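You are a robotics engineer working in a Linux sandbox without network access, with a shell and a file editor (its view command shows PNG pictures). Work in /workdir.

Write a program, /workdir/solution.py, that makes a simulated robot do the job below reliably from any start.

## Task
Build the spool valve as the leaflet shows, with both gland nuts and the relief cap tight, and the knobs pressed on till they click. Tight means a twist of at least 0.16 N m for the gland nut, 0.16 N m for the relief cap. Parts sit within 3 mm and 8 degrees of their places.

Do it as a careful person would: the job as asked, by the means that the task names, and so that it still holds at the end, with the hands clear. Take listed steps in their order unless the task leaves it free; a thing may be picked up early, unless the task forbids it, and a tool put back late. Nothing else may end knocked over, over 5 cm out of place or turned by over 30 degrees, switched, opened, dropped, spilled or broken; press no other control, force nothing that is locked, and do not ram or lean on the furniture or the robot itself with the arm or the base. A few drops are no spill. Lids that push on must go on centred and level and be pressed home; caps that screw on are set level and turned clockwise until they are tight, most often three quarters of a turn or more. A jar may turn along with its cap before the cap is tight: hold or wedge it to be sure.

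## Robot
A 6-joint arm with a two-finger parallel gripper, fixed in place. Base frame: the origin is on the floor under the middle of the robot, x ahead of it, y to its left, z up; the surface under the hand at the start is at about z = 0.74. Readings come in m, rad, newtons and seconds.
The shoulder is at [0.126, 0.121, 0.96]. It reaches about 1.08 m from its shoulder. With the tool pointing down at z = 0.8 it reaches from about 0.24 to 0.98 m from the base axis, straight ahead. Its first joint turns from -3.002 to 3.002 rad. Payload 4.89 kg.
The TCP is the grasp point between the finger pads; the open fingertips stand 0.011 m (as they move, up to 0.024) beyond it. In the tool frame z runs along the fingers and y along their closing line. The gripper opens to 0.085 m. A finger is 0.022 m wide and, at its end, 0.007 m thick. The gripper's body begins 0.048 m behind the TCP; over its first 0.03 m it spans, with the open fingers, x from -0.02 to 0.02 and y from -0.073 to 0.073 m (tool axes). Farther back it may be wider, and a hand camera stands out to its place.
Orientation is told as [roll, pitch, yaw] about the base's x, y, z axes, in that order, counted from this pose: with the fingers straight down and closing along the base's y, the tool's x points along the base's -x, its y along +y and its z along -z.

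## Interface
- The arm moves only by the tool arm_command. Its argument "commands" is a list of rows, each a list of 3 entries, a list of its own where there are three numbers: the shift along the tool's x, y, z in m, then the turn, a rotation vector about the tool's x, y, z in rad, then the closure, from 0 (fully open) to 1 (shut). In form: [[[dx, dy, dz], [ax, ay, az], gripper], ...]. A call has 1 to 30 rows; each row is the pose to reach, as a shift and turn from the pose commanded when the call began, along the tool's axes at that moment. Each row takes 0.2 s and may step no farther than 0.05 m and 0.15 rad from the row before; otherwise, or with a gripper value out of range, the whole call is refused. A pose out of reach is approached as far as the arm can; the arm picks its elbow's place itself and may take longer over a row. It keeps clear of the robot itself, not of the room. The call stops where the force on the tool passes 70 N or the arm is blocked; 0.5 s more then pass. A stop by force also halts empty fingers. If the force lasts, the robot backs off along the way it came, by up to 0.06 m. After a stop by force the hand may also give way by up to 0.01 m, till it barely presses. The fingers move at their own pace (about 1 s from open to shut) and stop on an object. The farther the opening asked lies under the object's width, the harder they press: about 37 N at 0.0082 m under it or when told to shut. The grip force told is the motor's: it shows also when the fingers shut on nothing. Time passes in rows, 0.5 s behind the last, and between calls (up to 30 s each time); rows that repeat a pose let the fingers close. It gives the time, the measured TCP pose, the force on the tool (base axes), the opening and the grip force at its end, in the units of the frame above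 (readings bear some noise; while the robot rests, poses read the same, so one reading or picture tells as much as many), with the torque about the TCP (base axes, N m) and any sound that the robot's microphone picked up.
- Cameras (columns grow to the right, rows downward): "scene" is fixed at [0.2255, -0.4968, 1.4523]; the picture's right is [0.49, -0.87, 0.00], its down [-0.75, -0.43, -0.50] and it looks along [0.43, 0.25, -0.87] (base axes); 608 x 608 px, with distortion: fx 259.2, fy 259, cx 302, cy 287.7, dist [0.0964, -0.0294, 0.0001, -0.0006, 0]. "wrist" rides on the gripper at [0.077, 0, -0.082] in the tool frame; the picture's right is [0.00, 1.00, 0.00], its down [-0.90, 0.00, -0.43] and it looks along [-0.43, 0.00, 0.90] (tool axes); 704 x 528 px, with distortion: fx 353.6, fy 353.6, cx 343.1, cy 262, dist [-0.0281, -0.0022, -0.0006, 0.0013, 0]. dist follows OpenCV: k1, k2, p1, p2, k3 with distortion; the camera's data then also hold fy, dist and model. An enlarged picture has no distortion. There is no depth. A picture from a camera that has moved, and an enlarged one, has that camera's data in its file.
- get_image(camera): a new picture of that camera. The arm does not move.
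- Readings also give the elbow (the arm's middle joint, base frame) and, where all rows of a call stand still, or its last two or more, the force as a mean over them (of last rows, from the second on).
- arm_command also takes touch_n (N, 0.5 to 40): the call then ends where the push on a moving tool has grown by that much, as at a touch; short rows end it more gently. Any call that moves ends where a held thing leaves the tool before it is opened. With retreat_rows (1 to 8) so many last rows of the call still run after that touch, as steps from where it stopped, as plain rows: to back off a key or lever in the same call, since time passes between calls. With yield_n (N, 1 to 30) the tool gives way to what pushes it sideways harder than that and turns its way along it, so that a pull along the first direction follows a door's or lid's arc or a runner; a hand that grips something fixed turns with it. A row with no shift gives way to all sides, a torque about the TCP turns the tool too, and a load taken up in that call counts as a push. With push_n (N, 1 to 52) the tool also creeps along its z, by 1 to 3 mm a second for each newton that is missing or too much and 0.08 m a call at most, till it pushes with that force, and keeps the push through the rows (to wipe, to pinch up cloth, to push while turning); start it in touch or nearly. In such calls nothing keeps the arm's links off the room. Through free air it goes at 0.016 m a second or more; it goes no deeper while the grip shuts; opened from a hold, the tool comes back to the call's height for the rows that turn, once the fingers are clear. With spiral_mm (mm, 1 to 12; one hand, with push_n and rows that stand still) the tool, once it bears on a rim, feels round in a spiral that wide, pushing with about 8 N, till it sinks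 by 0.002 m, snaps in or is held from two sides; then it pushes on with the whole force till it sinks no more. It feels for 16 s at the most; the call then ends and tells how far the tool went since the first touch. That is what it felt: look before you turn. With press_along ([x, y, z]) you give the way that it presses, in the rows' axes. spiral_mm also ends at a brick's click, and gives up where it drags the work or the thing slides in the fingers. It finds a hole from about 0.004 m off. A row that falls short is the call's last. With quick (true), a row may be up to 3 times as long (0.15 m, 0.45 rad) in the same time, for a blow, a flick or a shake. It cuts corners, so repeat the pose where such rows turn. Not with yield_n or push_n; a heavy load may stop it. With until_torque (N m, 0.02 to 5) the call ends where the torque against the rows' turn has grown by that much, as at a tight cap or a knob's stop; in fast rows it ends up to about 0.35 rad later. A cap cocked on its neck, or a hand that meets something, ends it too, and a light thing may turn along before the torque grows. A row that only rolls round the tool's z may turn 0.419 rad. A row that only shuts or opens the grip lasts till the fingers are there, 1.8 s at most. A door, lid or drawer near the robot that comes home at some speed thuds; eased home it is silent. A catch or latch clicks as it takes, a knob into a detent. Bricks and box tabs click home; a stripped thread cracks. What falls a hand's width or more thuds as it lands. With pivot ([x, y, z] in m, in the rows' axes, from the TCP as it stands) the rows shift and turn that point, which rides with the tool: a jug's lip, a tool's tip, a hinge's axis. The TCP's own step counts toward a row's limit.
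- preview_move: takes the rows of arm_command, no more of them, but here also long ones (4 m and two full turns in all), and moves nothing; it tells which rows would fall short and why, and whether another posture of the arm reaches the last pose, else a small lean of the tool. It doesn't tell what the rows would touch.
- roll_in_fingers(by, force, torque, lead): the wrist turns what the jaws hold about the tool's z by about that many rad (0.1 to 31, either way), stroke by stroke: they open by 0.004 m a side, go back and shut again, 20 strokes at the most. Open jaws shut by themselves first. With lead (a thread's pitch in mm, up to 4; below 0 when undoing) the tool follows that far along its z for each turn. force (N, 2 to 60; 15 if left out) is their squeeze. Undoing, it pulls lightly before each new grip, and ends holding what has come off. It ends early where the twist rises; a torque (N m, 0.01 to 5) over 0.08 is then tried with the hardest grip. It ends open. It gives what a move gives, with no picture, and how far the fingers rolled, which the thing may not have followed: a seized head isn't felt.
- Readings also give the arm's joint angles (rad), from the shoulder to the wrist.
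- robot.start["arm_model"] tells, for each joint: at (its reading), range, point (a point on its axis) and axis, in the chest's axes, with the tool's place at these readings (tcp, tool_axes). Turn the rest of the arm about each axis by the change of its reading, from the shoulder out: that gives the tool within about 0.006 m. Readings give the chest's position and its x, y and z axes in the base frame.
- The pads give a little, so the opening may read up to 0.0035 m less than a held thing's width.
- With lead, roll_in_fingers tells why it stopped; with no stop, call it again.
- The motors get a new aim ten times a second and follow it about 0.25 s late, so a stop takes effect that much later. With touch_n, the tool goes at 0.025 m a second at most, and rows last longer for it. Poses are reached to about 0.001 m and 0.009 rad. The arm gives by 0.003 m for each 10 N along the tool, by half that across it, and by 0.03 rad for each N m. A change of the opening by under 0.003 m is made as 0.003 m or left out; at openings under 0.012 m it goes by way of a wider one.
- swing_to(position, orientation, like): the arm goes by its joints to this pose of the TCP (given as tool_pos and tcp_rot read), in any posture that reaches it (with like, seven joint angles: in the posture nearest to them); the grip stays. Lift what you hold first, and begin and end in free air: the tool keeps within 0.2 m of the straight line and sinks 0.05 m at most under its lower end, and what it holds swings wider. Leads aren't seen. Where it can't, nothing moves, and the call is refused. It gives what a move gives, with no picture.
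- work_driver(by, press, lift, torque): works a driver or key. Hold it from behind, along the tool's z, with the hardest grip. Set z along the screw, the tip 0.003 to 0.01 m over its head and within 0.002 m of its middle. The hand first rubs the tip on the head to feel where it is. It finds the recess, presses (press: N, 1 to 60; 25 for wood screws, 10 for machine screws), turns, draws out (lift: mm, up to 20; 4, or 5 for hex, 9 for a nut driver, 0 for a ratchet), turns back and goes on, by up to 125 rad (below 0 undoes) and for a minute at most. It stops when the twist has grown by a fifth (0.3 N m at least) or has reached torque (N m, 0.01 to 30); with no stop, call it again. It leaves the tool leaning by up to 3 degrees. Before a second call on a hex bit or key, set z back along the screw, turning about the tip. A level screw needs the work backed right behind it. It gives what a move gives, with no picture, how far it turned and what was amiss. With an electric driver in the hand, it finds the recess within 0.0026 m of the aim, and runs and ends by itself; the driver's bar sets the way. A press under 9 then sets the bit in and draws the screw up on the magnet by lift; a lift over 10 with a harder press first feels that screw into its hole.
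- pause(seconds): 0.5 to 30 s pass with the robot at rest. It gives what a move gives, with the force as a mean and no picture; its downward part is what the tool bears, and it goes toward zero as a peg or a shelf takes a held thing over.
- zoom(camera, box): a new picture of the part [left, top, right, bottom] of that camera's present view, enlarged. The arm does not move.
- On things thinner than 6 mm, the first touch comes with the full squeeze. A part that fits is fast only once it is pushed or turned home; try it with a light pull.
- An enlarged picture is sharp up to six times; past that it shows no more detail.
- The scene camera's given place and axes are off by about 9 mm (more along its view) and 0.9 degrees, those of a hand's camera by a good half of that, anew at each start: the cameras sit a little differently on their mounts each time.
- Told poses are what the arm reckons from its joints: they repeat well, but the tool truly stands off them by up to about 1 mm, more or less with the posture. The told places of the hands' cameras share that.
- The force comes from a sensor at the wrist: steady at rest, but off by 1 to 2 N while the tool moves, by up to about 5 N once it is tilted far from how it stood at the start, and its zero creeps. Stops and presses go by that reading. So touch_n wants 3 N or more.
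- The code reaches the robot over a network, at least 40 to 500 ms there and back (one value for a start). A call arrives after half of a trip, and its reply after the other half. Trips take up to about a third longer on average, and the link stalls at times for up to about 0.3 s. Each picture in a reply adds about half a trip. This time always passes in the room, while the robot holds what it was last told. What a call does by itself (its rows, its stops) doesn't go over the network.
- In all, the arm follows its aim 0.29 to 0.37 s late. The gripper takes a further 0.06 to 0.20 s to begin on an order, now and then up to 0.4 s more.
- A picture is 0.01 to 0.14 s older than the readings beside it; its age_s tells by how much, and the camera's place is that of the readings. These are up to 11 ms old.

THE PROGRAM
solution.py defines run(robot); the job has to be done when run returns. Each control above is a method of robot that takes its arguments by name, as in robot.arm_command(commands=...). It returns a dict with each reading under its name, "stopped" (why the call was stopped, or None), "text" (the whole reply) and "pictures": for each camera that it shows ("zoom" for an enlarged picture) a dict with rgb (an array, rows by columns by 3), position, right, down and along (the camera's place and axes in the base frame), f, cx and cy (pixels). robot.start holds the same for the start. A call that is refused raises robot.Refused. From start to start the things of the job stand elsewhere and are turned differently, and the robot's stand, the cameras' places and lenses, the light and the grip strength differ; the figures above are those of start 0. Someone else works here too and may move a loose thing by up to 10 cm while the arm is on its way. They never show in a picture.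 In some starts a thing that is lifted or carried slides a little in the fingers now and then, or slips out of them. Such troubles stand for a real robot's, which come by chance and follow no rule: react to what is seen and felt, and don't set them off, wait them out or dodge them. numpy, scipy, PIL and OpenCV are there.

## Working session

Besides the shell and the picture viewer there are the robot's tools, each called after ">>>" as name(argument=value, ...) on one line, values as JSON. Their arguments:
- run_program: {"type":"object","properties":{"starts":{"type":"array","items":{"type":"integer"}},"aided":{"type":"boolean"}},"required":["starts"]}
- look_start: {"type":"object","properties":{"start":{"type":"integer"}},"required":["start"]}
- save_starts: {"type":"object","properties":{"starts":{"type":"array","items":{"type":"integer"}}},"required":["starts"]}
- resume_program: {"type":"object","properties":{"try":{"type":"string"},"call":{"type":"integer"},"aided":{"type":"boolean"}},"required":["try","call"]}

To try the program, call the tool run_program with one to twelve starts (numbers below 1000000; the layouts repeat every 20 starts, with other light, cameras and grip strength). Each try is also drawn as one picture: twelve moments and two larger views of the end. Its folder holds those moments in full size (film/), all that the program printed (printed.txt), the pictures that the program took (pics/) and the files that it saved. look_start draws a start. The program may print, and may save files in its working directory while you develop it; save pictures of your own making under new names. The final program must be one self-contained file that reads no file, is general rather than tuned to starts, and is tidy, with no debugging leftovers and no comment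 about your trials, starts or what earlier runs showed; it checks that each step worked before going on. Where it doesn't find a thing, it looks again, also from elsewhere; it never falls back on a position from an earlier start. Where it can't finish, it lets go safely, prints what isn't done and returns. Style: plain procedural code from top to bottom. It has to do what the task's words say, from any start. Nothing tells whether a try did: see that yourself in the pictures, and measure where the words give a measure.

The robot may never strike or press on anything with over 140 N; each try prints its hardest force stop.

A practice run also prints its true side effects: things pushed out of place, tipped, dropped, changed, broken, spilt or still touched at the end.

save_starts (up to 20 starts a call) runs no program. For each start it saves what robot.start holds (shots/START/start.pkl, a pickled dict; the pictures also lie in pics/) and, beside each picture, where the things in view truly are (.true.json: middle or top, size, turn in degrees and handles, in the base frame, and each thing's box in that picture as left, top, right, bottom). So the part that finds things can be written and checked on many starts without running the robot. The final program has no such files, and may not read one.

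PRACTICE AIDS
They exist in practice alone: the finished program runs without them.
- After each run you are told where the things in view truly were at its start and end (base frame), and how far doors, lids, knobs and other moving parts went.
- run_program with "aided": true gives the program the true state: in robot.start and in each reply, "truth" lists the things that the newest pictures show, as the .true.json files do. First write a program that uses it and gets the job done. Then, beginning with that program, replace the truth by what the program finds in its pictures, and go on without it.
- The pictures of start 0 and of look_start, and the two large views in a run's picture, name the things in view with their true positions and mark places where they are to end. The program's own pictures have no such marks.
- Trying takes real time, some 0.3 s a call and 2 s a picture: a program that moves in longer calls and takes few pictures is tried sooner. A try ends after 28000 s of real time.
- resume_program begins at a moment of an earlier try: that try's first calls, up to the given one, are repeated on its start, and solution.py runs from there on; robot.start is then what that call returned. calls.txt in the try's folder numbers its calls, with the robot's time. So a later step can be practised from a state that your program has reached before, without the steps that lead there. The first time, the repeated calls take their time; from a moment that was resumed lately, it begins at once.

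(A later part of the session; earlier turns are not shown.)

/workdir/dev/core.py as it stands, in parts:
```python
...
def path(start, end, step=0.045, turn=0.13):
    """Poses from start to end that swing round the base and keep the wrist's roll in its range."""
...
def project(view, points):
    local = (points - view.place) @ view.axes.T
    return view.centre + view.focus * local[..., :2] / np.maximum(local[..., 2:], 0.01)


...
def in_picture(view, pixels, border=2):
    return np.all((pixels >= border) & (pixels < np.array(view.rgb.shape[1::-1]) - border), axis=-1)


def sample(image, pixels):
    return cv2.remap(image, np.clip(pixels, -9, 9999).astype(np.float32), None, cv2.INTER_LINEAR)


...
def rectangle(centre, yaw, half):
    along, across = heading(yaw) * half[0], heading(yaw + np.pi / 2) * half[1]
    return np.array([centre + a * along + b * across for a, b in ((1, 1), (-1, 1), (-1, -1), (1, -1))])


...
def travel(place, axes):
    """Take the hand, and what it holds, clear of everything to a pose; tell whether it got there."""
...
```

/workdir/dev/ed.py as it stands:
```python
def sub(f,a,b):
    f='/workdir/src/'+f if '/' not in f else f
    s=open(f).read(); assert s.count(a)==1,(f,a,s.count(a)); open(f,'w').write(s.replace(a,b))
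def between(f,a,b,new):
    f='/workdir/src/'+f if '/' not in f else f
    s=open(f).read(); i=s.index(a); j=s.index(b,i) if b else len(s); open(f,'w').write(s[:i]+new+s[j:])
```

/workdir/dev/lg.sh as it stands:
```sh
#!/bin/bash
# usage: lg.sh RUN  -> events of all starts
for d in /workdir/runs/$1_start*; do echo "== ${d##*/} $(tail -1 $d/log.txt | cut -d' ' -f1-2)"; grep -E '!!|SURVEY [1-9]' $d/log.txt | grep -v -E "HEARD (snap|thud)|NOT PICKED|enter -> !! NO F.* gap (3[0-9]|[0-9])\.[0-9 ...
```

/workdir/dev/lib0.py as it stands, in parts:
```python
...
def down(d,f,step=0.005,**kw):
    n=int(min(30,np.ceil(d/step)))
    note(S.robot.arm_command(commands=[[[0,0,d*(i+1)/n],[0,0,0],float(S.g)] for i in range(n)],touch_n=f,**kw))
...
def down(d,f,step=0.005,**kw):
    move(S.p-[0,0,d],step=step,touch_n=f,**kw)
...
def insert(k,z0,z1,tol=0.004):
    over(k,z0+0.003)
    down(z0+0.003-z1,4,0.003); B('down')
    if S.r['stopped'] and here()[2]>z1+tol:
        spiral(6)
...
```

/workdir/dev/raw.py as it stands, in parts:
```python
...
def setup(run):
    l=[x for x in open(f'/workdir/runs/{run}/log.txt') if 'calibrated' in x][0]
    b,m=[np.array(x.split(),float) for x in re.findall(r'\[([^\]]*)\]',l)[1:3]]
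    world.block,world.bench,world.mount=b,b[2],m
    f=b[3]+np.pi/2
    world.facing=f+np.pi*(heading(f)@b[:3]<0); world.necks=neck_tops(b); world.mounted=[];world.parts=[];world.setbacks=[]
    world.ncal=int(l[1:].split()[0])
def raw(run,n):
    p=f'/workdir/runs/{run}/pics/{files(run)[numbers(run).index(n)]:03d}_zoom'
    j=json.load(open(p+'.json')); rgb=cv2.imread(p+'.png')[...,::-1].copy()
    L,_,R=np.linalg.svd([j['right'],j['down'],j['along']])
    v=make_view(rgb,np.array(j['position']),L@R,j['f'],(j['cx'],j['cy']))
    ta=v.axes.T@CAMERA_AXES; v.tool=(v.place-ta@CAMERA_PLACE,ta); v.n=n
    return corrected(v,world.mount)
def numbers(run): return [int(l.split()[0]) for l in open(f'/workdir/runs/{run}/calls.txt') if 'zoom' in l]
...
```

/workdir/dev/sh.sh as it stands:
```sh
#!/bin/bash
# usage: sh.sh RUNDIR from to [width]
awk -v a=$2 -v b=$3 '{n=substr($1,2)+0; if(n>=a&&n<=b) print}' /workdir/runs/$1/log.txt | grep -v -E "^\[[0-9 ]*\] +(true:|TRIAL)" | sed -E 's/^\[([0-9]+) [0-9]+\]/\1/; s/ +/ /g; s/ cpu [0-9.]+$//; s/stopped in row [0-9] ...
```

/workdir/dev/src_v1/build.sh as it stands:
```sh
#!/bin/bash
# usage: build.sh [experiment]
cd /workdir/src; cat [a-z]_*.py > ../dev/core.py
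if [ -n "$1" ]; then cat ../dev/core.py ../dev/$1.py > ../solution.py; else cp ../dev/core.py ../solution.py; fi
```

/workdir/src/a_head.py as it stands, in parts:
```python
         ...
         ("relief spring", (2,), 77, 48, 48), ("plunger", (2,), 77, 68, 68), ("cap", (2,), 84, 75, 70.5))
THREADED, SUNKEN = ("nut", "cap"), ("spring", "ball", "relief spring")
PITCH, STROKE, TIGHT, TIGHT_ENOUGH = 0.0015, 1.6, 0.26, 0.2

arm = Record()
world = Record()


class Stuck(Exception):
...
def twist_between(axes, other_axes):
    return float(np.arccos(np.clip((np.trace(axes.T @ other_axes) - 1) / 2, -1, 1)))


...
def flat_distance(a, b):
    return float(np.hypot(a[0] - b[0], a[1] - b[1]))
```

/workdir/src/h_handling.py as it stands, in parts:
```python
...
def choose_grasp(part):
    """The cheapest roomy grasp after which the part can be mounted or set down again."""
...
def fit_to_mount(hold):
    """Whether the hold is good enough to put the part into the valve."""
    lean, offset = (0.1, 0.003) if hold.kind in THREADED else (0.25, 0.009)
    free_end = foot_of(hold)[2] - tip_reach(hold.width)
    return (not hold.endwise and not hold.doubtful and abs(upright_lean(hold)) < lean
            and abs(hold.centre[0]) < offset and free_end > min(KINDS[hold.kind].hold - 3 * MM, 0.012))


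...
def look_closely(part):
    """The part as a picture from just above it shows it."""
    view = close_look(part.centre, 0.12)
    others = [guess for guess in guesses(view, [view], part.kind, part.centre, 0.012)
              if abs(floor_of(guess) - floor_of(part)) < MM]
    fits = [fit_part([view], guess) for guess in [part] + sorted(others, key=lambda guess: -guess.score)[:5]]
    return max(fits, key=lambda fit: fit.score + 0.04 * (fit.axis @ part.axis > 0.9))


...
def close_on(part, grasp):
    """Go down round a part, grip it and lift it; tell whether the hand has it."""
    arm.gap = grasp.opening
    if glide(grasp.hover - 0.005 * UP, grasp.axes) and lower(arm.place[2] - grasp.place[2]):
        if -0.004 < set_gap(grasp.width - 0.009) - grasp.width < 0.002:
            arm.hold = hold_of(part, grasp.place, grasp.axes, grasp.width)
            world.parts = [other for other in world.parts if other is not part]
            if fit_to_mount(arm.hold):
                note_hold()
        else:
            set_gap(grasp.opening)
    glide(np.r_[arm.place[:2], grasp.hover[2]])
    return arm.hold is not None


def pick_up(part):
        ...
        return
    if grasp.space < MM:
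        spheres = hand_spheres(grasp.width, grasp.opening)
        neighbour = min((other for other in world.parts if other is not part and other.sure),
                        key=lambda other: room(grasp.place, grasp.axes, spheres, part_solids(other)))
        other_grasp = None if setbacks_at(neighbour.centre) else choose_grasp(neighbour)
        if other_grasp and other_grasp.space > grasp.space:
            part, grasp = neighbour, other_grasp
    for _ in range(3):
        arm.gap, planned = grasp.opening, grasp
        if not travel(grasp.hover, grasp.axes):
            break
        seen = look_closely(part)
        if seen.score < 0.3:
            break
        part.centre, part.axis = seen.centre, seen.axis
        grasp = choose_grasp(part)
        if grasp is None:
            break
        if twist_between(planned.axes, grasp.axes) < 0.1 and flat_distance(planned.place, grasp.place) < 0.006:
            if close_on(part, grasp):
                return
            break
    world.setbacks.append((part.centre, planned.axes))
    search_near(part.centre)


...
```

```bash
cd /workdir && python - <<'EOF'
import sys; sys.path.insert(0,'dev')
from ed import *
sub('h_handling.py','''    return max(fits, key=lambda fit: fit.score + 0.04 * (fit.axis @ part.axis > 0.9))''',
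'''    return max(fits, key=lambda fit: fit.score + 0.04 * (fit.axis @ part.axis > 0.9 or fit.axis[2] < -0.7))''')
sub('h_handling.py','''    """The part as a picture from just above it shows it."""''',
'''    """The part as a picture from just above it shows it; in doubt, as expected or else upside down."""''')
sub('h_handling.py','''            world.parts = [other for other in world.parts if other is not part]
            if fit_to_mount(arm.hold):''','''            arm.hold.doubtful = part.kind in TOPPED and not part.placed and part.score < CLEARLY_SEEN
            world.parts = [other for other in world.parts if other is not part]
            if fit_to_mount(arm.hold):''')
between('h_handling.py','''    for _ in range(3):
        arm.gap, planned = grasp.opening, grasp''','''    world.setbacks.append((part.centre, planned.axes))''',
'''    for looks_left in (3, 2, 1, 0):
        arm.gap, planned = grasp.opening, grasp
        if not travel(grasp.hover, grasp.axes):
            break
        if looks_left:
            seen = look_closely(part)
            if seen.score < 0.3:
                break
            part.centre, part.axis, part.score = seen.centre, seen.axis, seen.score
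            grasp = choose_grasp(part)
            if grasp is None:
                break
        if twist_between(planned.axes, grasp.axes) < 0.1 and flat_distance(planned.place, grasp.place) < 0.006:
            if close_on(part, grasp):
                return
            break
''')
sub('a_head.py','''THREADED, SUNKEN = ("nut", "cap"), ("spring", "ball", "relief spring")
''','''THREADED, SUNKEN = ("nut", "cap"), ("spring", "ball", "relief spring")

# Parts that have to be held level; one that scores less than this may lean on something and is set down anew.
TOPPED, CLEARLY_SEEN = ("nut", "knob", "cap"), 0.57

# Screwing: the threads' pitch, a stroke in rad, the twist aimed at and the least one accepted in N m.
''')
EOF
src/build.sh dbg; sed -n 84,98p src/a_head.py
```

```text
# The leaflet's steps: the part, its necks, and in mm over the bench the height of its foot
# where it first meets the valve, where it comes to rest by itself, and when it is home.
STEPS = (("sleeve", (0, 1), 77, 21.7, 21.7), ("spring", (0, 1), 77, 22, 22), ("spool", (0, 1), 77, 44, 44),
         ("nut", (0, 1), 123, 75, 70.5), ("knob", (0, 1), 123, 112, 111), ("ball", (2,), 77, 34, 34),
         ("relief spring", (2,), 77, 48, 48), ("plunger", (2,), 77, 68, 68), ("cap", (2,), 84, 75, 70.5))
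THREADED, SUNKEN = ("nut", "cap"), ("spring", "ball", "relief spring")

# Parts that have to be held level; one that scores less than this may lean on something and is set down anew.
TOPPED, CLEARLY_SEEN = ("nut", "knob", "cap"), 0.57

# Screwing: the threads' pitch, a stroke in rad, the twist aimed at and the least one accepted in N m.
PITCH, STROKE, TIGHT, TIGHT_ENOUGH = 0.0015, 1.6, 0.26, 0.2

arm = Record()
world = Record()
```

>>> run_program(starts=[62,63,64,65,67,69,74,79,61,71], aided=true)

```text
start 62: the program ran to its end; ended at 1064 s after 561 calls; force stops 0; side effects: none; picture: runs/024_start62/film.png
truly, at the start (base frame, m): valve sleeve middle [0.584, 0.076, 0.754], turned -90.0 degrees; spool spring middle [0.806, 0.185, 0.751], turned 105.0 degrees; stemmed spool middle [0.805, 0.142, 0.779], turned -148.0 degrees; valve sleeve middle [0.475, 0.217, 0.768], turned 143.0 degrees; spool spring middle [0.674, 0.171, 0.759], turned -159.0 degrees; stemmed spool middle [0.571, 0.111, 0.75], turned -90.0 degrees; steel ball middle [0.567, -0.013, 0.748], turned 115.0 degrees; relief spring middle [0.602, -0.257, 0.75], turned 78.0 degrees; bronze plunger middle [0.765, 0.071, 0.748], turned -25.0 degrees; gland nut middle [0.574, -0.329, 0.747], turned -43.0 degrees; spool knob middle [0.583, -0.153, 0.753], turned 119.0 degrees; gland nut middle [0.839, 0.004, 0.747], turned -72.0 degrees; spool knob middle [0.848, -0.267, 0.753], turned -1.0 degrees; relief cap middle [0.736, -0.142, 0.752], turned 12.0 degrees; relief board middle [0.655, -0.182, 0.746], turned -90.0 degrees
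truly, at the end (base frame, m): stemmed spool middle [0.665, 0.05, 0.823], turned -148.0 degrees; stemmed spool middle [0.665, 0.118, 0.823], turned -101.0 degrees; bronze plunger middle [0.665, -0.018, 0.816], turned -29.0 degrees; gland nut middle [0.665, 0.05, 0.818], turned -33.0 degrees; spool knob middle [0.665, 0.118, 0.864], turned 119.0 degrees; gland nut middle [0.665, 0.118, 0.818], turned -62.0 degrees; spool knob middle [0.665, 0.05, 0.864], turned 1.0 degrees; relief cap middle [0.665, -0.018, 0.822], turned 13.0 degrees; relief board middle [0.655, -0.182, 0.746], turned -90.0 degrees; leaflet middle [1.0, 0.097, 0.873], turned -91.0 degrees; spool board middle [0.7, 0.305, 0.746], turned -90.0 degrees
The valve is built.

start 63: the program ran to its end; ended at 1178 s after 597 calls; force stops 0; side effects: none; picture: runs/024_start63/film.png
truly, at the start (base frame, m): valve sleeve middle [0.709, -0.246, 0.768], turned -104.0 degrees; spool spring middle [0.684, -0.19, 0.751], turned 171.0 degrees; stemmed spool middle [0.849, -0.094, 0.779], turned 124.0 degrees; valve sleeve middle [0.813, -0.432, 0.754], turned 64.0 degrees; spool spring middle [0.882, -0.45, 0.751], turned -61.0 degrees; stemmed spool middle [0.765, -0.461, 0.779], turned -165.0 degrees; steel ball middle [0.841, -0.515, 0.748], turned 92.0 degrees; relief spring middle [0.687, -0.452, 0.758], turned -19.0 degrees; bronze plunger middle [0.691, -0.537, 0.748], turned -48.0 degrees; gland nut middle [0.45, -0.298, 0.747], turned -169.0 degrees; spool knob middle [0.491, -0.395, 0.753], turned -135.0 degrees; gland nut middle [0.554, -0.645, 0.747], turned 107.0 degrees; spool knob middle [0.398, -0.712, 0.753], turned -91.0 degrees; relief cap middle [0.547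, -0.339, 0.752], turned -116.0 degrees; relief board middle [0.511, -0.556, 0.746], turned -135.0 degrees
truly, at the end (base frame, m): stemmed spool middle [0.731, -0.351, 0.823], turned -165.0 degrees; bronze plunger middle [0.634, -0.447, 0.816], turned -48.0 degrees; gland nut middle [0.731, -0.351, 0.818], turned -160.0 degrees; spool knob middle [0.731, -0.351, 0.864], turned -134.0 degrees; gland nut middle [0.683, -0.399, 0.818], turned 115.0 degrees; spool knob middle [0.682, -0.399, 0.864], turned -92.0 degrees; relief cap middle [0.634, -0.447, 0.822], turned -111.0 degrees; relief board middle [0.511, -0.556, 0.746], turned -135.0 degrees; leaflet middle [0.947, -0.617, 0.873], turned -138.0 degrees; spool board middle [0.888, -0.243, 0.746], turned -135.0 degrees
The valve is built.

start 64: the program ran to its end; ended at 1126 s after 548 calls; force stops 0; side effects: none; picture: runs/024_start64/film.png
truly, at the start (base frame, m): valve sleeve middle [0.959, -0.092, 0.768], turned 19.0 degrees; spool spring middle [0.88, -0.034, 0.751], turned 109.0 degrees; stemmed spool middle [0.71, -0.032, 0.779], turned 151.0 degrees; valve sleeve middle [0.786, -0.403, 0.768], turned 39.0 degrees; spool spring middle [0.666, -0.49, 0.751], turned -163.0 degrees; stemmed spool middle [0.914, -0.338, 0.779], turned 173.0 degrees; steel ball middle [0.605, -0.63, 0.748], turned 115.0 degrees; relief spring middle [0.31, -0.522, 0.75], turned 115.0 degrees; bronze plunger middle [0.61, -0.453, 0.756], turned 152.0 degrees; gland nut middle [0.534, -0.301, 0.747], turned 106.0 degrees; spool knob middle [0.403, -0.334, 0.753], turned 34.0 degrees; gland nut middle [0.402, -0.67, 0.747], turned 99.0 degrees; spool knob middle [0.479, -0.378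, 0.753], turned -179.0 degrees; relief cap middle [0.541, -0.608, 0.752], turned -28.0 degrees
truly, at the end (base frame, m): bronze plunger middle [0.599, -0.412, 0.816], turned 63.0 degrees; gland nut middle [0.695, -0.316, 0.818], turned 114.0 degrees; spool knob middle [0.647, -0.364, 0.864], turned 33.0 degrees; gland nut middle [0.647, -0.364, 0.818], turned 107.0 degrees; spool knob middle [0.696, -0.316, 0.864], turned -178.0 degrees; relief cap middle [0.599, -0.412, 0.822], turned -21.0 degrees; relief board middle [0.476, -0.521, 0.746], turned -135.0 degrees; leaflet middle [0.853, -0.614, 0.873], turned -140.0 degrees; spool board middle [0.852, -0.208, 0.746], turned -135.0 degrees
The valve is built.

start 65: the program ran to its end; ended at 1299 s after 599 calls; force stops 0; side effects: none; picture: runs/024_start65/film.png
truly, at the start (base frame, m): valve sleeve middle [0.68, -0.521, 0.768], turned -161.0 degrees; spool spring middle [0.588, -0.407, 0.749], turned -136.0 degrees; stemmed spool middle [0.555, -0.387, 0.779], turned -59.0 degrees; valve sleeve middle [0.653, -0.193, 0.768], turned 29.0 degrees; spool spring middle [0.564, -0.324, 0.751], turned 170.0 degrees; stemmed spool middle [0.702, -0.441, 0.787], turned 19.0 degrees; steel ball middle [0.37, -0.601, 0.748], turned -128.0 degrees; relief spring middle [0.42, -0.435, 0.75], turned 84.0 degrees; bronze plunger middle [0.395, -0.739, 0.748], turned -115.0 degrees; gland nut middle [0.345, -0.705, 0.747], turned -106.0 degrees; spool knob middle [0.618, -0.766, 0.753], turned -12.0 degrees; gland nut middle [0.506, -0.83, 0.747], turned -41.0 degrees; spool knob middle [0.405, -0.858, 0.753], turned -31.0 degrees; relief cap middle [0.559, -0.691, 0.752], turned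 83.0 degrees; relief board middle [0.441, -0.627, 0.746], turned -135.0 degrees
truly, at the end (base frame, m): bronze plunger middle [0.564, -0.518, 0.816], turned -123.0 degrees; gland nut middle [0.66, -0.422, 0.818], turned -96.0 degrees; spool knob middle [0.66, -0.422, 0.864], turned -103.0 degrees; gland nut middle [0.612, -0.47, 0.818], turned -79.0 degrees; spool knob middle [0.612, -0.47, 0.864], turned -91.0 degrees; relief cap middle [0.564, -0.518, 0.822], turned 88.0 degrees; relief board middle [0.441, -0.627, 0.746], turned -135.0 degrees; leaflet middle [0.86, -0.642, 0.873], turned -140.0 degrees; spool board middle [0.817, -0.314, 0.746], turned -135.0 degrees
The valve is built.

start 67: the program ran to its end; ended at 1000 s after 544 calls; force stops 0; side effects: none; picture: runs/024_start67/film.png
truly, at the start (base frame, m): valve sleeve middle [0.573, -0.231, 0.768], turned -98.0 degrees; spool spring middle [0.605, -0.541, 0.751], turned -58.0 degrees; stemmed spool middle [0.607, -0.309, 0.779], turned -18.0 degrees; valve sleeve middle [0.866, -0.276, 0.768], turned 162.0 degrees; spool spring middle [0.663, -0.561, 0.751], turned 37.0 degrees; stemmed spool middle [0.598, -0.468, 0.787], turned 84.0 degrees; steel ball middle [0.523, -0.666, 0.748], turned -148.0 degrees; relief spring middle [0.194, -0.565, 0.75], turned -180.0 degrees; bronze plunger middle [0.471, -0.38, 0.748], turned 61.0 degrees; gland nut middle [0.221, -0.756, 0.747], turned 115.0 degrees; spool knob middle [0.274, -0.539, 0.753], turned -28.0 degrees; gland nut middle [0.391, -0.748, 0.747], turned 55.0 degrees; spool knob middle [0.473, -0.724, 0.753], turned -53.0 degrees; relief cap middle [0.501, -0.872, 0.752], turned 130.0 degrees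; relief board middle [0.334, -0.663, 0.746], turned -135.0 degrees
truly, at the end (base frame, m): bronze plunger middle [0.458, -0.553, 0.816], turned 58.0 degrees; gland nut middle [0.506, -0.506, 0.818], turned 75.0 degrees; spool knob middle [0.506, -0.506, 0.864], turned -29.0 degrees; gland nut middle [0.554, -0.457, 0.818], turned 61.0 degrees; spool knob middle [0.554, -0.458, 0.864], turned -53.0 degrees; relief cap middle [0.457, -0.554, 0.822], turned 47.0 degrees; relief board middle [0.334, -0.663, 0.746], turned -135.0 degrees; leaflet middle [0.733, -0.713, 0.873], turned -136.0 degrees
The valve is built.

start 69: the program ran to its end; ended at 1124 s after 574 calls; force stops 0; side effects: none; picture: runs/024_start69/film.png
truly, at the start (base frame, m): valve sleeve middle [0.931, -0.113, 0.768], turned -2.0 degrees; spool spring middle [0.618, -0.499, 0.751], turned -167.0 degrees; stemmed spool middle [0.909, -0.17, 0.779], turned -54.0 degrees; valve sleeve middle [0.748, -0.349, 0.768], turned -58.0 degrees; spool spring middle [0.642, -0.149, 0.751], turned 65.0 degrees; stemmed spool middle [0.665, -0.408, 0.787], turned 164.0 degrees; steel ball middle [0.373, -0.511, 0.748], turned -141.0 degrees; relief spring middle [0.512, -0.58, 0.75], turned -112.0 degrees; bronze plunger middle [0.334, -0.72, 0.748], turned -62.0 degrees; gland nut middle [0.838, -0.386, 0.747], turned -168.0 degrees; spool knob middle [0.578, -0.601, 0.753], turned -147.0 degrees; gland nut middle [0.536, -0.834, 0.747], turned 10.0 degrees; spool knob middle [0.394, -0.394, 0.753], turned 173.0 degrees; relief cap middle [0.508, -0.677, 0.752], turned 80.0 degrees; relief board middle [0.441, -0.556, 0.746], turned -135.0 degrees
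truly, at the end (base frame, m): bronze plunger middle [0.564, -0.447, 0.816], turned -60.0 degrees; gland nut middle [0.66, -0.351, 0.818], turned 23.0 degrees; spool knob middle [0.66, -0.351, 0.864], turned 34.0 degrees; gland nut middle [0.612, -0.4, 0.818], turned 2.0 degrees; spool knob middle [0.612, -0.4, 0.864], turned -10.0 degrees; relief cap middle [0.564, -0.448, 0.822], turned 84.0 degrees; relief board middle [0.441, -0.556, 0.746], turned -135.0 degrees; leaflet middle [0.844, -0.608, 0.873], turned -136.0 degrees; spool board middle [0.817, -0.244, 0.746], turned -135.0 degrees
The valve is built.

start 74: the program ran to its end; ended at 987 s after 546 calls; force stops 0; side effects: none; picture: runs/024_start74/film.png
truly, at the start (base frame, m): valve sleeve middle [0.785, 0.056, 0.776], turned 157.0 degrees; spool spring middle [0.584, 0.466, 0.751], turned 89.0 degrees; stemmed spool middle [0.741, 0.378, 0.779], turned -61.0 degrees; valve sleeve middle [0.527, 0.505, 0.768], turned 89.0 degrees; spool spring middle [0.692, 0.41, 0.751], turned 32.0 degrees; stemmed spool middle [0.692, 0.47, 0.779], turned 61.0 degrees; steel ball middle [0.53, 0.263, 0.748], turned -41.0 degrees; relief spring middle [0.713, 0.258, 0.75], turned 80.0 degrees; bronze plunger middle [0.773, 0.181, 0.748], turned -18.0 degrees; gland nut middle [0.862, -0.11, 0.747], turned -118.0 degrees; spool knob middle [0.935, 0.137, 0.753], turned 129.0 degrees; gland nut middle [0.838, 0.266, 0.747], turned -70.0 degrees; spool knob middle [0.817, -0.202, 0.753], turned -1.0 degrees; relief cap middle [0.864, 0.12, 0.752], turned -26.0 degrees
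truly, at the end (base frame, m): bronze plunger middle [0.766, 0.104, 0.816], turned -124.0 degrees; gland nut middle [0.718, 0.152, 0.818], turned -110.0 degrees; spool knob middle [0.67, 0.2, 0.864], turned 129.0 degrees; gland nut middle [0.67, 0.2, 0.818], turned -63.0 degrees; spool knob middle [0.718, 0.152, 0.864], turned -2.0 degrees; relief cap middle [0.766, 0.104, 0.822], turned -22.0 degrees; relief board middle [0.875, -0.019, 0.746], turned -45.0 degrees; leaflet middle [0.979, 0.367, 0.873], turned -47.0 degrees; spool board middle [0.562, 0.357, 0.746], turned -45.0 degrees
The valve is built.

start 79: the program ran to its end; ended at 1231 s after 553 calls; force stops 0; side effects: none; picture: runs/024_start79/film.png
truly, at the start (base frame, m): valve sleeve middle [0.8, -0.177, 0.768], turned 71.0 degrees; spool spring middle [0.603, -0.248, 0.751], turned 5.0 degrees; stemmed spool middle [0.709, -0.18, 0.779], turned -37.0 degrees; valve sleeve middle [0.525, -0.391, 0.768], turned 24.0 degrees; spool spring middle [0.74, -0.247, 0.751], turned 122.0 degrees; stemmed spool middle [0.754, -0.388, 0.787], turned -21.0 degrees; steel ball middle [0.613, -0.345, 0.748], turned 102.0 degrees; relief spring middle [0.401, -0.372, 0.75], turned 22.0 degrees; bronze plunger middle [0.548, -0.313, 0.748], turned -135.0 degrees; gland nut middle [0.566, -0.822, 0.747], turned 74.0 degrees; spool knob middle [0.298, -0.609, 0.753], turned 109.0 degrees; gland nut middle [0.4, -0.799, 0.747], turned 80.0 degrees; spool knob middle [0.528, -0.692, 0.753], turned -128.0 degrees; relief cap middle [0.347, -0.754, 0.752], turned 7.0 degrees
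truly, at the end (base frame, m): bronze plunger middle [0.599, -0.483, 0.816], turned -134.0 degrees; gland nut middle [0.695, -0.387, 0.818], turned -164.0 degrees; spool knob middle [0.647, -0.435, 0.864], turned -71.0 degrees; gland nut middle [0.647, -0.435, 0.818], turned -91.0 degrees; spool knob middle [0.695, -0.387, 0.864], turned 53.0 degrees; relief cap middle [0.599, -0.483, 0.822], turned 12.0 degrees; relief board middle [0.476, -0.592, 0.746], turned -135.0 degrees; leaflet middle [0.894, -0.632, 0.873], turned -136.0 degrees
The valve is built.

start 61: the program ran to its end; ended at 1437 s after 719 calls; force stops 0; side effects: none; picture: runs/024_start61/film.png
truly, at the start (base frame, m): valve sleeve middle [0.754, -0.472, 0.768], turned -104.0 degrees; spool spring middle [0.75, -0.362, 0.749], turned -135.0 degrees; stemmed spool middle [0.702, -0.227, 0.75], turned 131.0 degrees; valve sleeve middle [0.565, -0.324, 0.754], turned 45.0 degrees; spool spring middle [0.708, -0.4, 0.749], turned 43.0 degrees; stemmed spool middle [0.849, -0.398, 0.779], turned 106.0 degrees; steel ball middle [0.172, -0.607, 0.748], turned -97.0 degrees; relief spring middle [0.454, -0.748, 0.75], turned 2.0 degrees; bronze plunger middle [0.453, -0.34, 0.748], turned -68.0 degrees; gland nut middle [0.683, -0.519, 0.747], turned 13.0 degrees; spool knob middle [0.539, -0.57, 0.753], turned 120.0 degrees; gland nut middle [0.415, -0.431, 0.747], turned 34.0 degrees; spool knob middle [0.437, -0.672, 0.753], turned 16.0 degrees; relief cap middle [0.507, -0.83, 0.752], turned 3.0 degrees; relief board middle [0.441, -0.556, 0.746], turned -135.0 degrees
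truly, at the end (base frame, m): stemmed spool middle [0.66, -0.351, 0.823], turned -162.0 degrees; stemmed spool middle [0.612, -0.399, 0.823], turned 101.0 degrees; bronze plunger middle [0.564, -0.448, 0.816], turned -68.0 degrees; gland nut middle [0.66, -0.351, 0.818], turned 152.0 degrees; spool knob middle [0.66, -0.351, 0.864], turned -56.0 degrees; gland nut middle [0.612, -0.399, 0.818], turned -26.0 degrees; spool knob middle [0.612, -0.399, 0.864], turned -164.0 degrees; relief cap middle [0.564, -0.447, 0.822], turned -44.0 degrees; relief board middle [0.444, -0.561, 0.746], turned -141.0 degrees; leaflet middle [0.848, -0.588, 0.873], turned -136.0 degrees; spool board middle [0.817, -0.244, 0.746], turned -135.0 degrees
The valve is built.

start 71: the program ran to its end; ended at 1005 s after 541 calls; force stops 0; side effects: none; picture: runs/024_start71/film.png
truly, at the start (base frame, m): valve sleeve middle [0.766, -0.554, 0.768], turned -18.0 degrees; spool spring middle [0.747, -0.215, 0.751], turned -55.0 degrees; stemmed spool middle [0.557, -0.339, 0.779], turned 24.0 degrees; valve sleeve middle [0.664, -0.517, 0.768], turned -149.0 degrees; spool spring middle [0.709, -0.287, 0.751], turned -128.0 degrees; stemmed spool middle [0.629, -0.238, 0.779], turned 175.0 degrees; steel ball middle [0.607, -0.32, 0.748], turned 54.0 degrees; relief spring middle [0.425, -0.46, 0.75], turned -166.0 degrees; bronze plunger middle [0.501, -0.383, 0.748], turned -71.0 degrees; gland nut middle [0.582, -0.612, 0.747], turned -102.0 degrees; spool knob middle [0.536, -0.71, 0.753], turned 28.0 degrees; gland nut middle [0.246, -0.673, 0.747], turned 132.0 degrees; spool knob middle [0.686, -0.59, 0.753], turned 35.0 degrees; relief cap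 middle [0.539, -0.427, 0.752], turned -58.0 degrees
truly, at the end (base frame, m): stemmed spool middle [0.695, -0.387, 0.823], turned -155.0 degrees; stemmed spool middle [0.647, -0.435, 0.823], turned -5.0 degrees; bronze plunger middle [0.599, -0.482, 0.816], turned -70.0 degrees; gland nut middle [0.695, -0.387, 0.818], turned 91.0 degrees; spool knob middle [0.647, -0.435, 0.864], turned -152.0 degrees; gland nut middle [0.647, -0.435, 0.818], turned -44.0 degrees; spool knob middle [0.695, -0.387, 0.864], turned -145.0 degrees; relief cap middle [0.599, -0.483, 0.822], turned -125.0 degrees; relief board middle [0.476, -0.592, 0.746], turned -135.0 degrees; leaflet middle [0.859, -0.678, 0.873], turned -133.0 degrees; spool board middle [0.852, -0.279, 0.746], turned -135.0 degrees
The valve is built.
```

```bash
cd /workdir && dev/lg.sh 024 150; grep -c "put " runs/024_*/log.txt
```

```text
== 024_start61 [719 1437]
[199 427] !! STOP the held thing left the tool [0.7097, -0.2127, 0.9003] [-0.1, 0.6, 0.3]
[199 427] put !! NOT PUT
[251 543] !! STOP the held thing left the tool [0.8485, -0.3988, 0.8695] [-0.5, 0.0, 0.4]
[379 798] !! STOP the held thing left the tool [0.415, -0.432, 0.817] [-0.3, -0.6, -0.3]
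== 024_start62 [561 1064]
== 024_start63 [597 1178]
[147 326] !! MISSED
[448 899] close relief spring (683.3 -450.3 756.5) ax [-0.75 0.66 0. ] s=0.42 rival 0.37 moved (-2.8 2.0 -2.0) !! TURNED true[relief spring err (-3.7 
[448 899] grasp !! NONE cpu 0.0
[465 899] note relief spring (5.0 0.0 24.5) lean -0.180 d (0.0 0.0 0.0) 0.000 seen-off (0.2 -0.2 0.1) s=0.08 !! DOUBT true[relief spring err (-0.1 -0.
== 024_start64 [548 1126]
== 024_start65 [599 1298]
== 024_start67 [544 1000]
== 024_start69 [574 1124]
[178 385] !! MISSED
== 024_start71 [541 1005]
== 024_start74 [546 987]
[429 769] note plunger (5.0 -0.0 24.5) lean -0.000 d (0.0 0.0 0.0) 0.000 seen-off (-1.2 -0.1 -1.3) s=0.18 !! DOUBT true[bronze plunger err (-0.1 -0.9 
== 024_start79 [553 1231]
runs/024_start61/log.txt:10
runs/024_start62/log.txt:2
runs/024_start63/log.txt:3
runs/024_start64/log.txt:1
runs/024_start65/log.txt:4
runs/024_start67/log.txt:1
runs/024_start69/log.txt:1
runs/024_start71/log.txt:0
runs/024_start74/log.txt:1
runs/024_start79/log.txt:1
```

```bash
cd /workdir && dev/sh.sh 024_start61 0 720 150 | grep -E "MOUNT|pick|grasp|touch|put|!!" | sed -n '30,130p'
```

```text
137 grasp cost 0.30 tilt 0.0 lean -0.00 yaw -0.78 width 18 open 32 space 57.2
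139 grasp cost 0.00 tilt 0.0 lean -0.00 yaw -0.78 width 18 open 32 space 57.2
152 MOUNT spring 1
152 pick spring (749.4 -363.1 748.7) ax [-0.71 0.7 0. ] s=0.61
152 grasp cost 3.34 tilt 1.6 lean -0.00 yaw -0.78 width 18 open 32 space 66.9
154 grasp cost 3.04 tilt 1.6 lean -0.00 yaw -0.79 width 18 open 32 space 66.9
160 touch (24.0) F [-0.3 -0.2 0.8] T -0.01 gap 17.6 z 26.5
163 put spring (582.2 -259.7 748.7) ax [-0.9 0.45 0. ] s=0.70
163 pick spring (582.2 -259.7 748.7) ax [-0.9 0.45 0. ] s=0.70
163 grasp cost 0.73 tilt 0.0 lean -0.95 yaw 2.68 width 18 open 32 space 66.5
166 grasp cost 0.43 tilt 0.0 lean -0.95 yaw 2.69 width 18 open 32 space 66.7
173 touch (24.0) F [-0.1 0.3 -0.1] T -0.05 gap 18.4 z 29.5
176 put spring (582.2 -259.7 750.7) ax [ 0. -0. 1.] s=0.70
176 pick spring (582.2 -259.7 750.7) ax [ 0. -0. 1.] s=0.70
176 grasp cost 0.30 tilt 0.0 lean -0.00 yaw -0.78 width 18 open 32 space 57.2
178 grasp cost 0.00 tilt 0.0 lean -0.00 yaw -0.78 width 18 open 32 space 57.3
191 MOUNT spool 0
191 pick spool (701.2 -229.1 749.7) ax [0.76 0.65 0. ] s=0.52
191 grasp cost 0.37 tilt 0.0 lean -0.80 yaw 0.71 width 12 open 26 space 160.7
194 grasp cost 0.07 tilt 0.0 lean -0.80 yaw 0.72 width 12 open 26 space 162.0
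199 !! STOP the held thing left the tool [0.7097, -0.2127, 0.9003] [-0.1, 0.6, 0.3]
199 !! HEARD thud, thud
199 put !! NOT PUT
213 pick spool (692.5 -232.5 749.7) ax [-0.75 -0.66 0. ] s=0.50
213 grasp cost 0.90 tilt 0.0 lean 0.50 yaw 0.72 width 12 open 26 space 151.6
216 grasp cost 0.60 tilt 0.0 lean 0.50 yaw 0.72 width 12 open 26 space 151.1
223 touch (24.0) F [-0.2 1.2 2.2] T 0.15 gap 11.5 z 56.8
226 put spool (582.2 -259.7 779.2) ax [-0. -0. 1.] s=0.70
226 pick spool (582.2 -259.7 779.2) ax [-0. -0. 1.] s=0.70
226 grasp cost 0.30 tilt 0.0 lean -0.00 yaw -0.78 width 12 open 26 space 167.7
228 grasp cost 0.00 tilt 0.0 lean -0.00 yaw -0.78 width 12 open 26 space 165.6
237 touch (43.1) F [ 0.2 -0.5 1.2] T -0.01 gap 11.9 z 122.5
243 touch (42.0) F [-0.5 -0.5 1. ] T -0.01 gap 0.0 z 145.3
244 MOUNT spool 1
244 pick spool (848.5 -399.3 779.2) ax [0. 0. 1.] s=0.57
244 grasp cost 0.07 tilt 0.0 lean -0.00 yaw 0.80 width 12 open 26 space 207.0
246 grasp cost 0.07 tilt 0.0 lean -0.00 yaw 0.80 width 12 open 26 space 207.1
251 !! STOP the held thing left the tool [0.8485, -0.3988, 0.8695] [-0.5, 0.0, 0.4]
267 pick spool (847.8 -398.8 779.2) ax [0. 0. 1.] s=0.66
267 grasp cost 0.09 tilt 0.0 lean -0.00 yaw -2.35 width 12 open 26 space 206.4
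269 grasp cost 0.09 tilt 0.0 lean -0.00 yaw -2.35 width 12 open 26 space 206.6
278 touch (43.5) F [-0.3 -0.5 1. ] T -0.01 gap 11.5 z 122.9
284 touch (42.0) F [ 0. -0.2 2.2] T -0.03 gap 0.0 z 145.4
285 MOUNT nut 0
285 pick nut (682.6 -519.0 747.2) ax [0. 0. 1.] s=0.70
285 grasp cost 0.07 tilt 0.0 lean -0.00 yaw -2.35 width 42 open 56 space 115.1
287 grasp cost 0.07 tilt 0.0 lean -0.00 yaw -2.35 width 42 open 56 space 115.0
297 touch (58.8) F [ 0.1 -0.8 -0.9] T -0.01 gap 41.8 z 101.2
371 touch (61.5) F [ 0. -0.1 0.9] T -0.01 gap 20.2 z 107.8
372 MOUNT nut 1
372 pick nut (415.0 -432.0 747.2) ax [0. 0. 1.] s=0.61
372 grasp cost 0.10 tilt 0.0 lean -0.00 yaw 0.80 width 42 open 56 space 72.3
374 grasp cost 0.10 tilt 0.0 lean -0.00 yaw 0.80 width 42 open 56 space 72.6
379 !! STOP the held thing left the tool [0.415, -0.432, 0.817] [-0.3, -0.6, -0.3]
394 pick nut (455.4 -483.3 747.2) ax [ 0. 0. -1.] s=0.73
394 grasp cost 0.33 tilt 1.6 lean -0.80 yaw -1.04 width 42 open 56 space 23.5
397 grasp cost 0.03 tilt 1.6 lean -0.80 yaw -1.04 width 42 open 56 space 23.5
404 touch (24.0) F [ 0.8 -1. -0.3] T 0.08 gap 42.1 z 30.7
407 put nut (497.0 -288.2 760.7) ax [0.91 0.4 0. ] s=0.70
407 pick nut (497.0 -288.2 760.7) ax [0.91 0.4 0. ] s=0.70
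407 grasp cost 0.53 tilt 0.0 lean -1.10 yaw 0.42 width 42 open 56 space 54.5
410 grasp cost 0.23 tilt 0.0 lean -1.10 yaw 0.43 width 42 open 56 space 55.4
417 touch (24.0) F [ 0. -0.2 0.4] T 0.01 gap 42.1 z 26.8
420 put nut (497.0 -288.2 747.2) ax [-0. 0. 1.] s=0.70
420 pick nut (497.0 -288.2 747.2) ax [-0. 0. 1.] s=0.70
420 grasp cost 0.30 tilt 0.0 lean -0.00 yaw -0.78 width 42 open 56 space 23.9
422 grasp cost 0.00 tilt 0.0 lean -0.00 yaw -0.78 width 42 open 56 space 25.4
432 touch (57.8) F [-0.1 -0.2 1. ] T -0.05 gap 42.1 z 100.1
507 touch (61.5) F [0.2 0.1 1.2] T -0.03 gap 20.5 z 108.0
508 MOUNT knob 0
508 pick knob (538.7 -570.8 752.7) ax [0. 0. 1.] s=0.70
508 grasp cost 0.06 tilt 0.0 lean -0.00 yaw -2.35 width 26 open 40 space 120.3
510 grasp cost 0.06 tilt 0.0 lean -0.00 yaw -2.35 width 26 open 40 space 120.1
520 touch (21.4) F [-0.4 0.1 1. ] T -0.04 gap 25.6 z 146.6
526 touch (21.0) F [-0.4 0.1 0.7] T -0.03 gap 0.0 z 161.1
529 touch (40.0) F [-0.4 -0.1 1.2] T -0.02 gap 0.0 z 160.8
532 touch (40.0) F [-0.5 -0.3 1.6] T -0.04 gap 0.0 z 160.9
533 !! HEARD snap
535 touch (40.0) F [-0.6 0.2 0.8] T -0.02 gap 0.0 z 159.8
536 MOUNT knob 1
536 pick knob (436.7 -672.2 752.7) ax [0. 0. 1.] s=0.71
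536 grasp cost 0.10 tilt 0.0 lean -0.00 yaw 0.80 width 26 open 40 space 40.9
538 grasp cost 0.10 tilt 0.0 lean -0.00 yaw 0.80 width 26 open 40 space 40.5
548 touch (21.2) F [ 0.1 -0.4 1.5] T -0.03 gap 25.6 z 144.2
554 touch (21.0) F [-0.5 0.2 1.1] T -0.03 gap 0.0 z 161.2
557 touch (40.0) F [-0.2 0.6 1.2] T -0.04 gap 0.0 z 161.3
560 touch (40.0) F [-0.5 -0.1 1.4] T -0.03 gap 0.0 z 160.9
563 touch (40.0) F [-0.2 0.4 1.7] T -0.03 gap 0.0 z 161.0
564 !! HEARD snap
566 touch (40.0) F [-0.5 0.1 1.5] T -0.04 gap 0.0 z 160.0
567 MOUNT ball 2
567 pick ball (171.9 -607.4 747.7) ax [0. 0. 1.] s=0.60
567 grasp cost 0.04 tilt 0.0 lean -0.00 yaw -2.35 width 16 open 30 space 271.3
569 grasp cost 0.04 tilt 0.0 lean -0.00 yaw -2.35 width 16 open 30 space 270.9
582 MOUNT relief spring 2
582 pick relief spring (453.6 -749.1 749.7) ax [0. 0. 1.] s=0.78
582 grasp cost 0.06 tilt 0.0 lean -0.00 yaw -2.35 width 16 open 30 space 53.5
584 grasp cost 0.06 tilt 0.0 lean -0.00 yaw -2.35 width 16 open 30 space 54.0
597 MOUNT plunger 2
597 pick plunger (452.4 -341.3 747.7) ax [0. 0. 1.] s=0.73
597 grasp cost 0.07 tilt 0.0 lean -0.00 yaw -2.35 width 16 open 30 space 437.6
```

View /workdir/runs/024_start61/film.png

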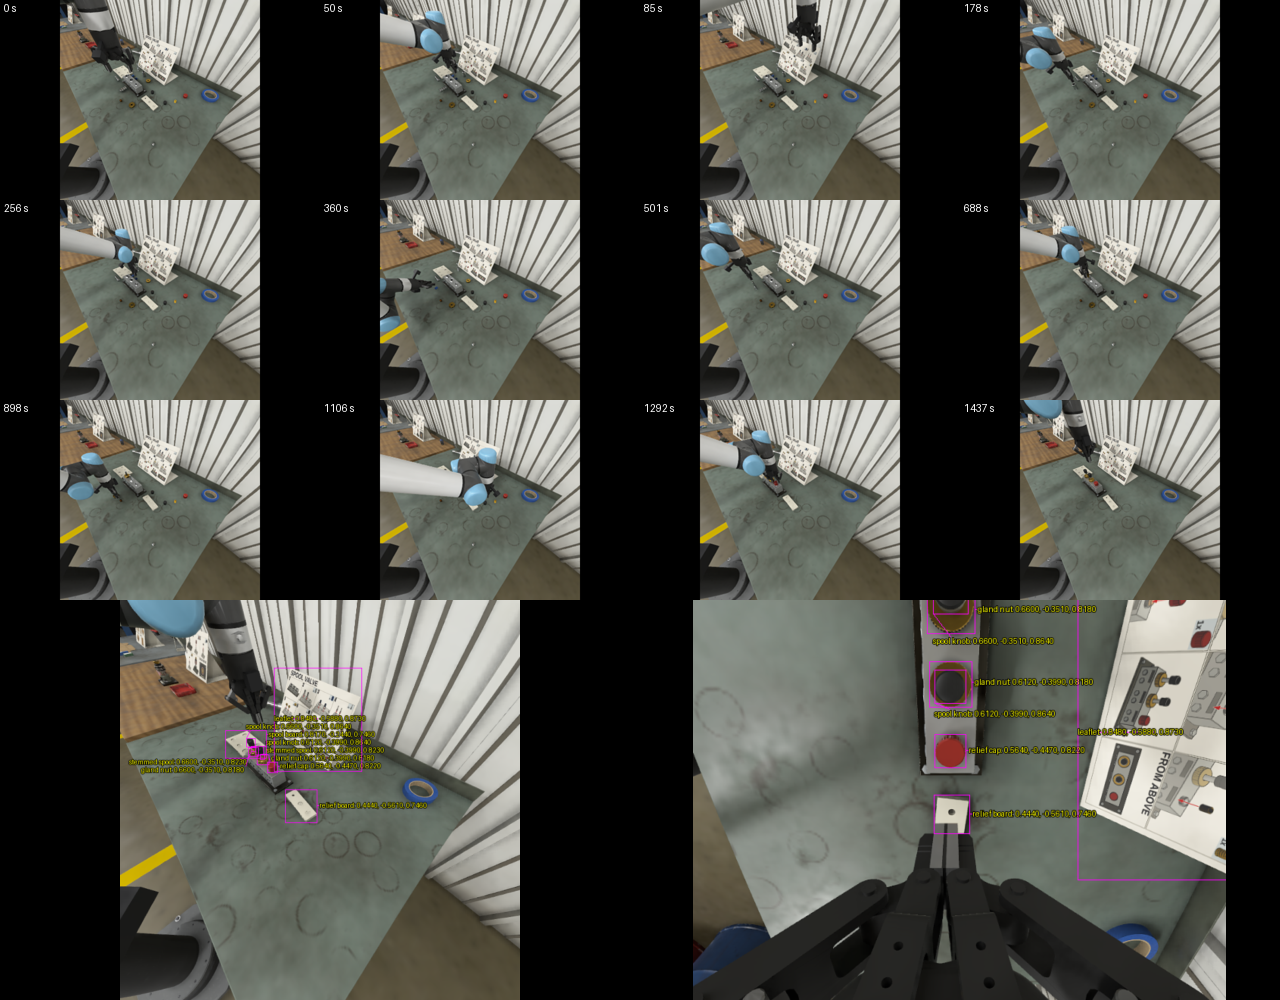

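```bash
cd /workdir/dev && cat > k13.py <<'EOF'
from raw import *
run='024_start61'; setup(run)
c=np.array([.441,-.556,.752]); ims=[]
N=numbers(run)
cand=[]
for n in N:
    if n<40: continue
    v=raw(run,n); u=project(v,c)
    if in_picture(v,u,20): cand.append(n)
print(cand)
pick=[n for n in cand if n<379][-2:]+[n for n in cand if 379<=n<420][:4]+[n for n in cand if n>420][:2]
for n in pick:
    v=raw(run,n)
    g=np.dstack(np.meshgrid(np.arange(300),np.arange(300)))
    P=np.dstack([c[0]+(g[...,0]-150)*.0008,c[1]-(g[...,1]-150)*.0008,np.full((300,300),c[2])])
    im=sample(v.rgb,project(v,P))[...,::-1].copy()
    R=rectangle(c,np.radians(-135),(.06,.02))
    cv2.polylines(im,[np.rint(np.c_[(R[:,0]-c[0])/.0008+150,150-(R[:,1]-c[1])/.0008]).astype(np.int32)],True,(255,0,255),1)
    cv2.putText(im,str(n),(5,20),0,.7,(0,255,255),2); ims.append(im)
while len(ims)%4: ims.append(ims[0]*0)
cv2.imwrite('/workdir/pics/k13.png',np.vstack([np.hstack(ims[i:i+4]) for i in range(0,len(ims),4)]))
EOF
python k13.py
```

```text
[40, 42, 385, 387, 389, 636]
```

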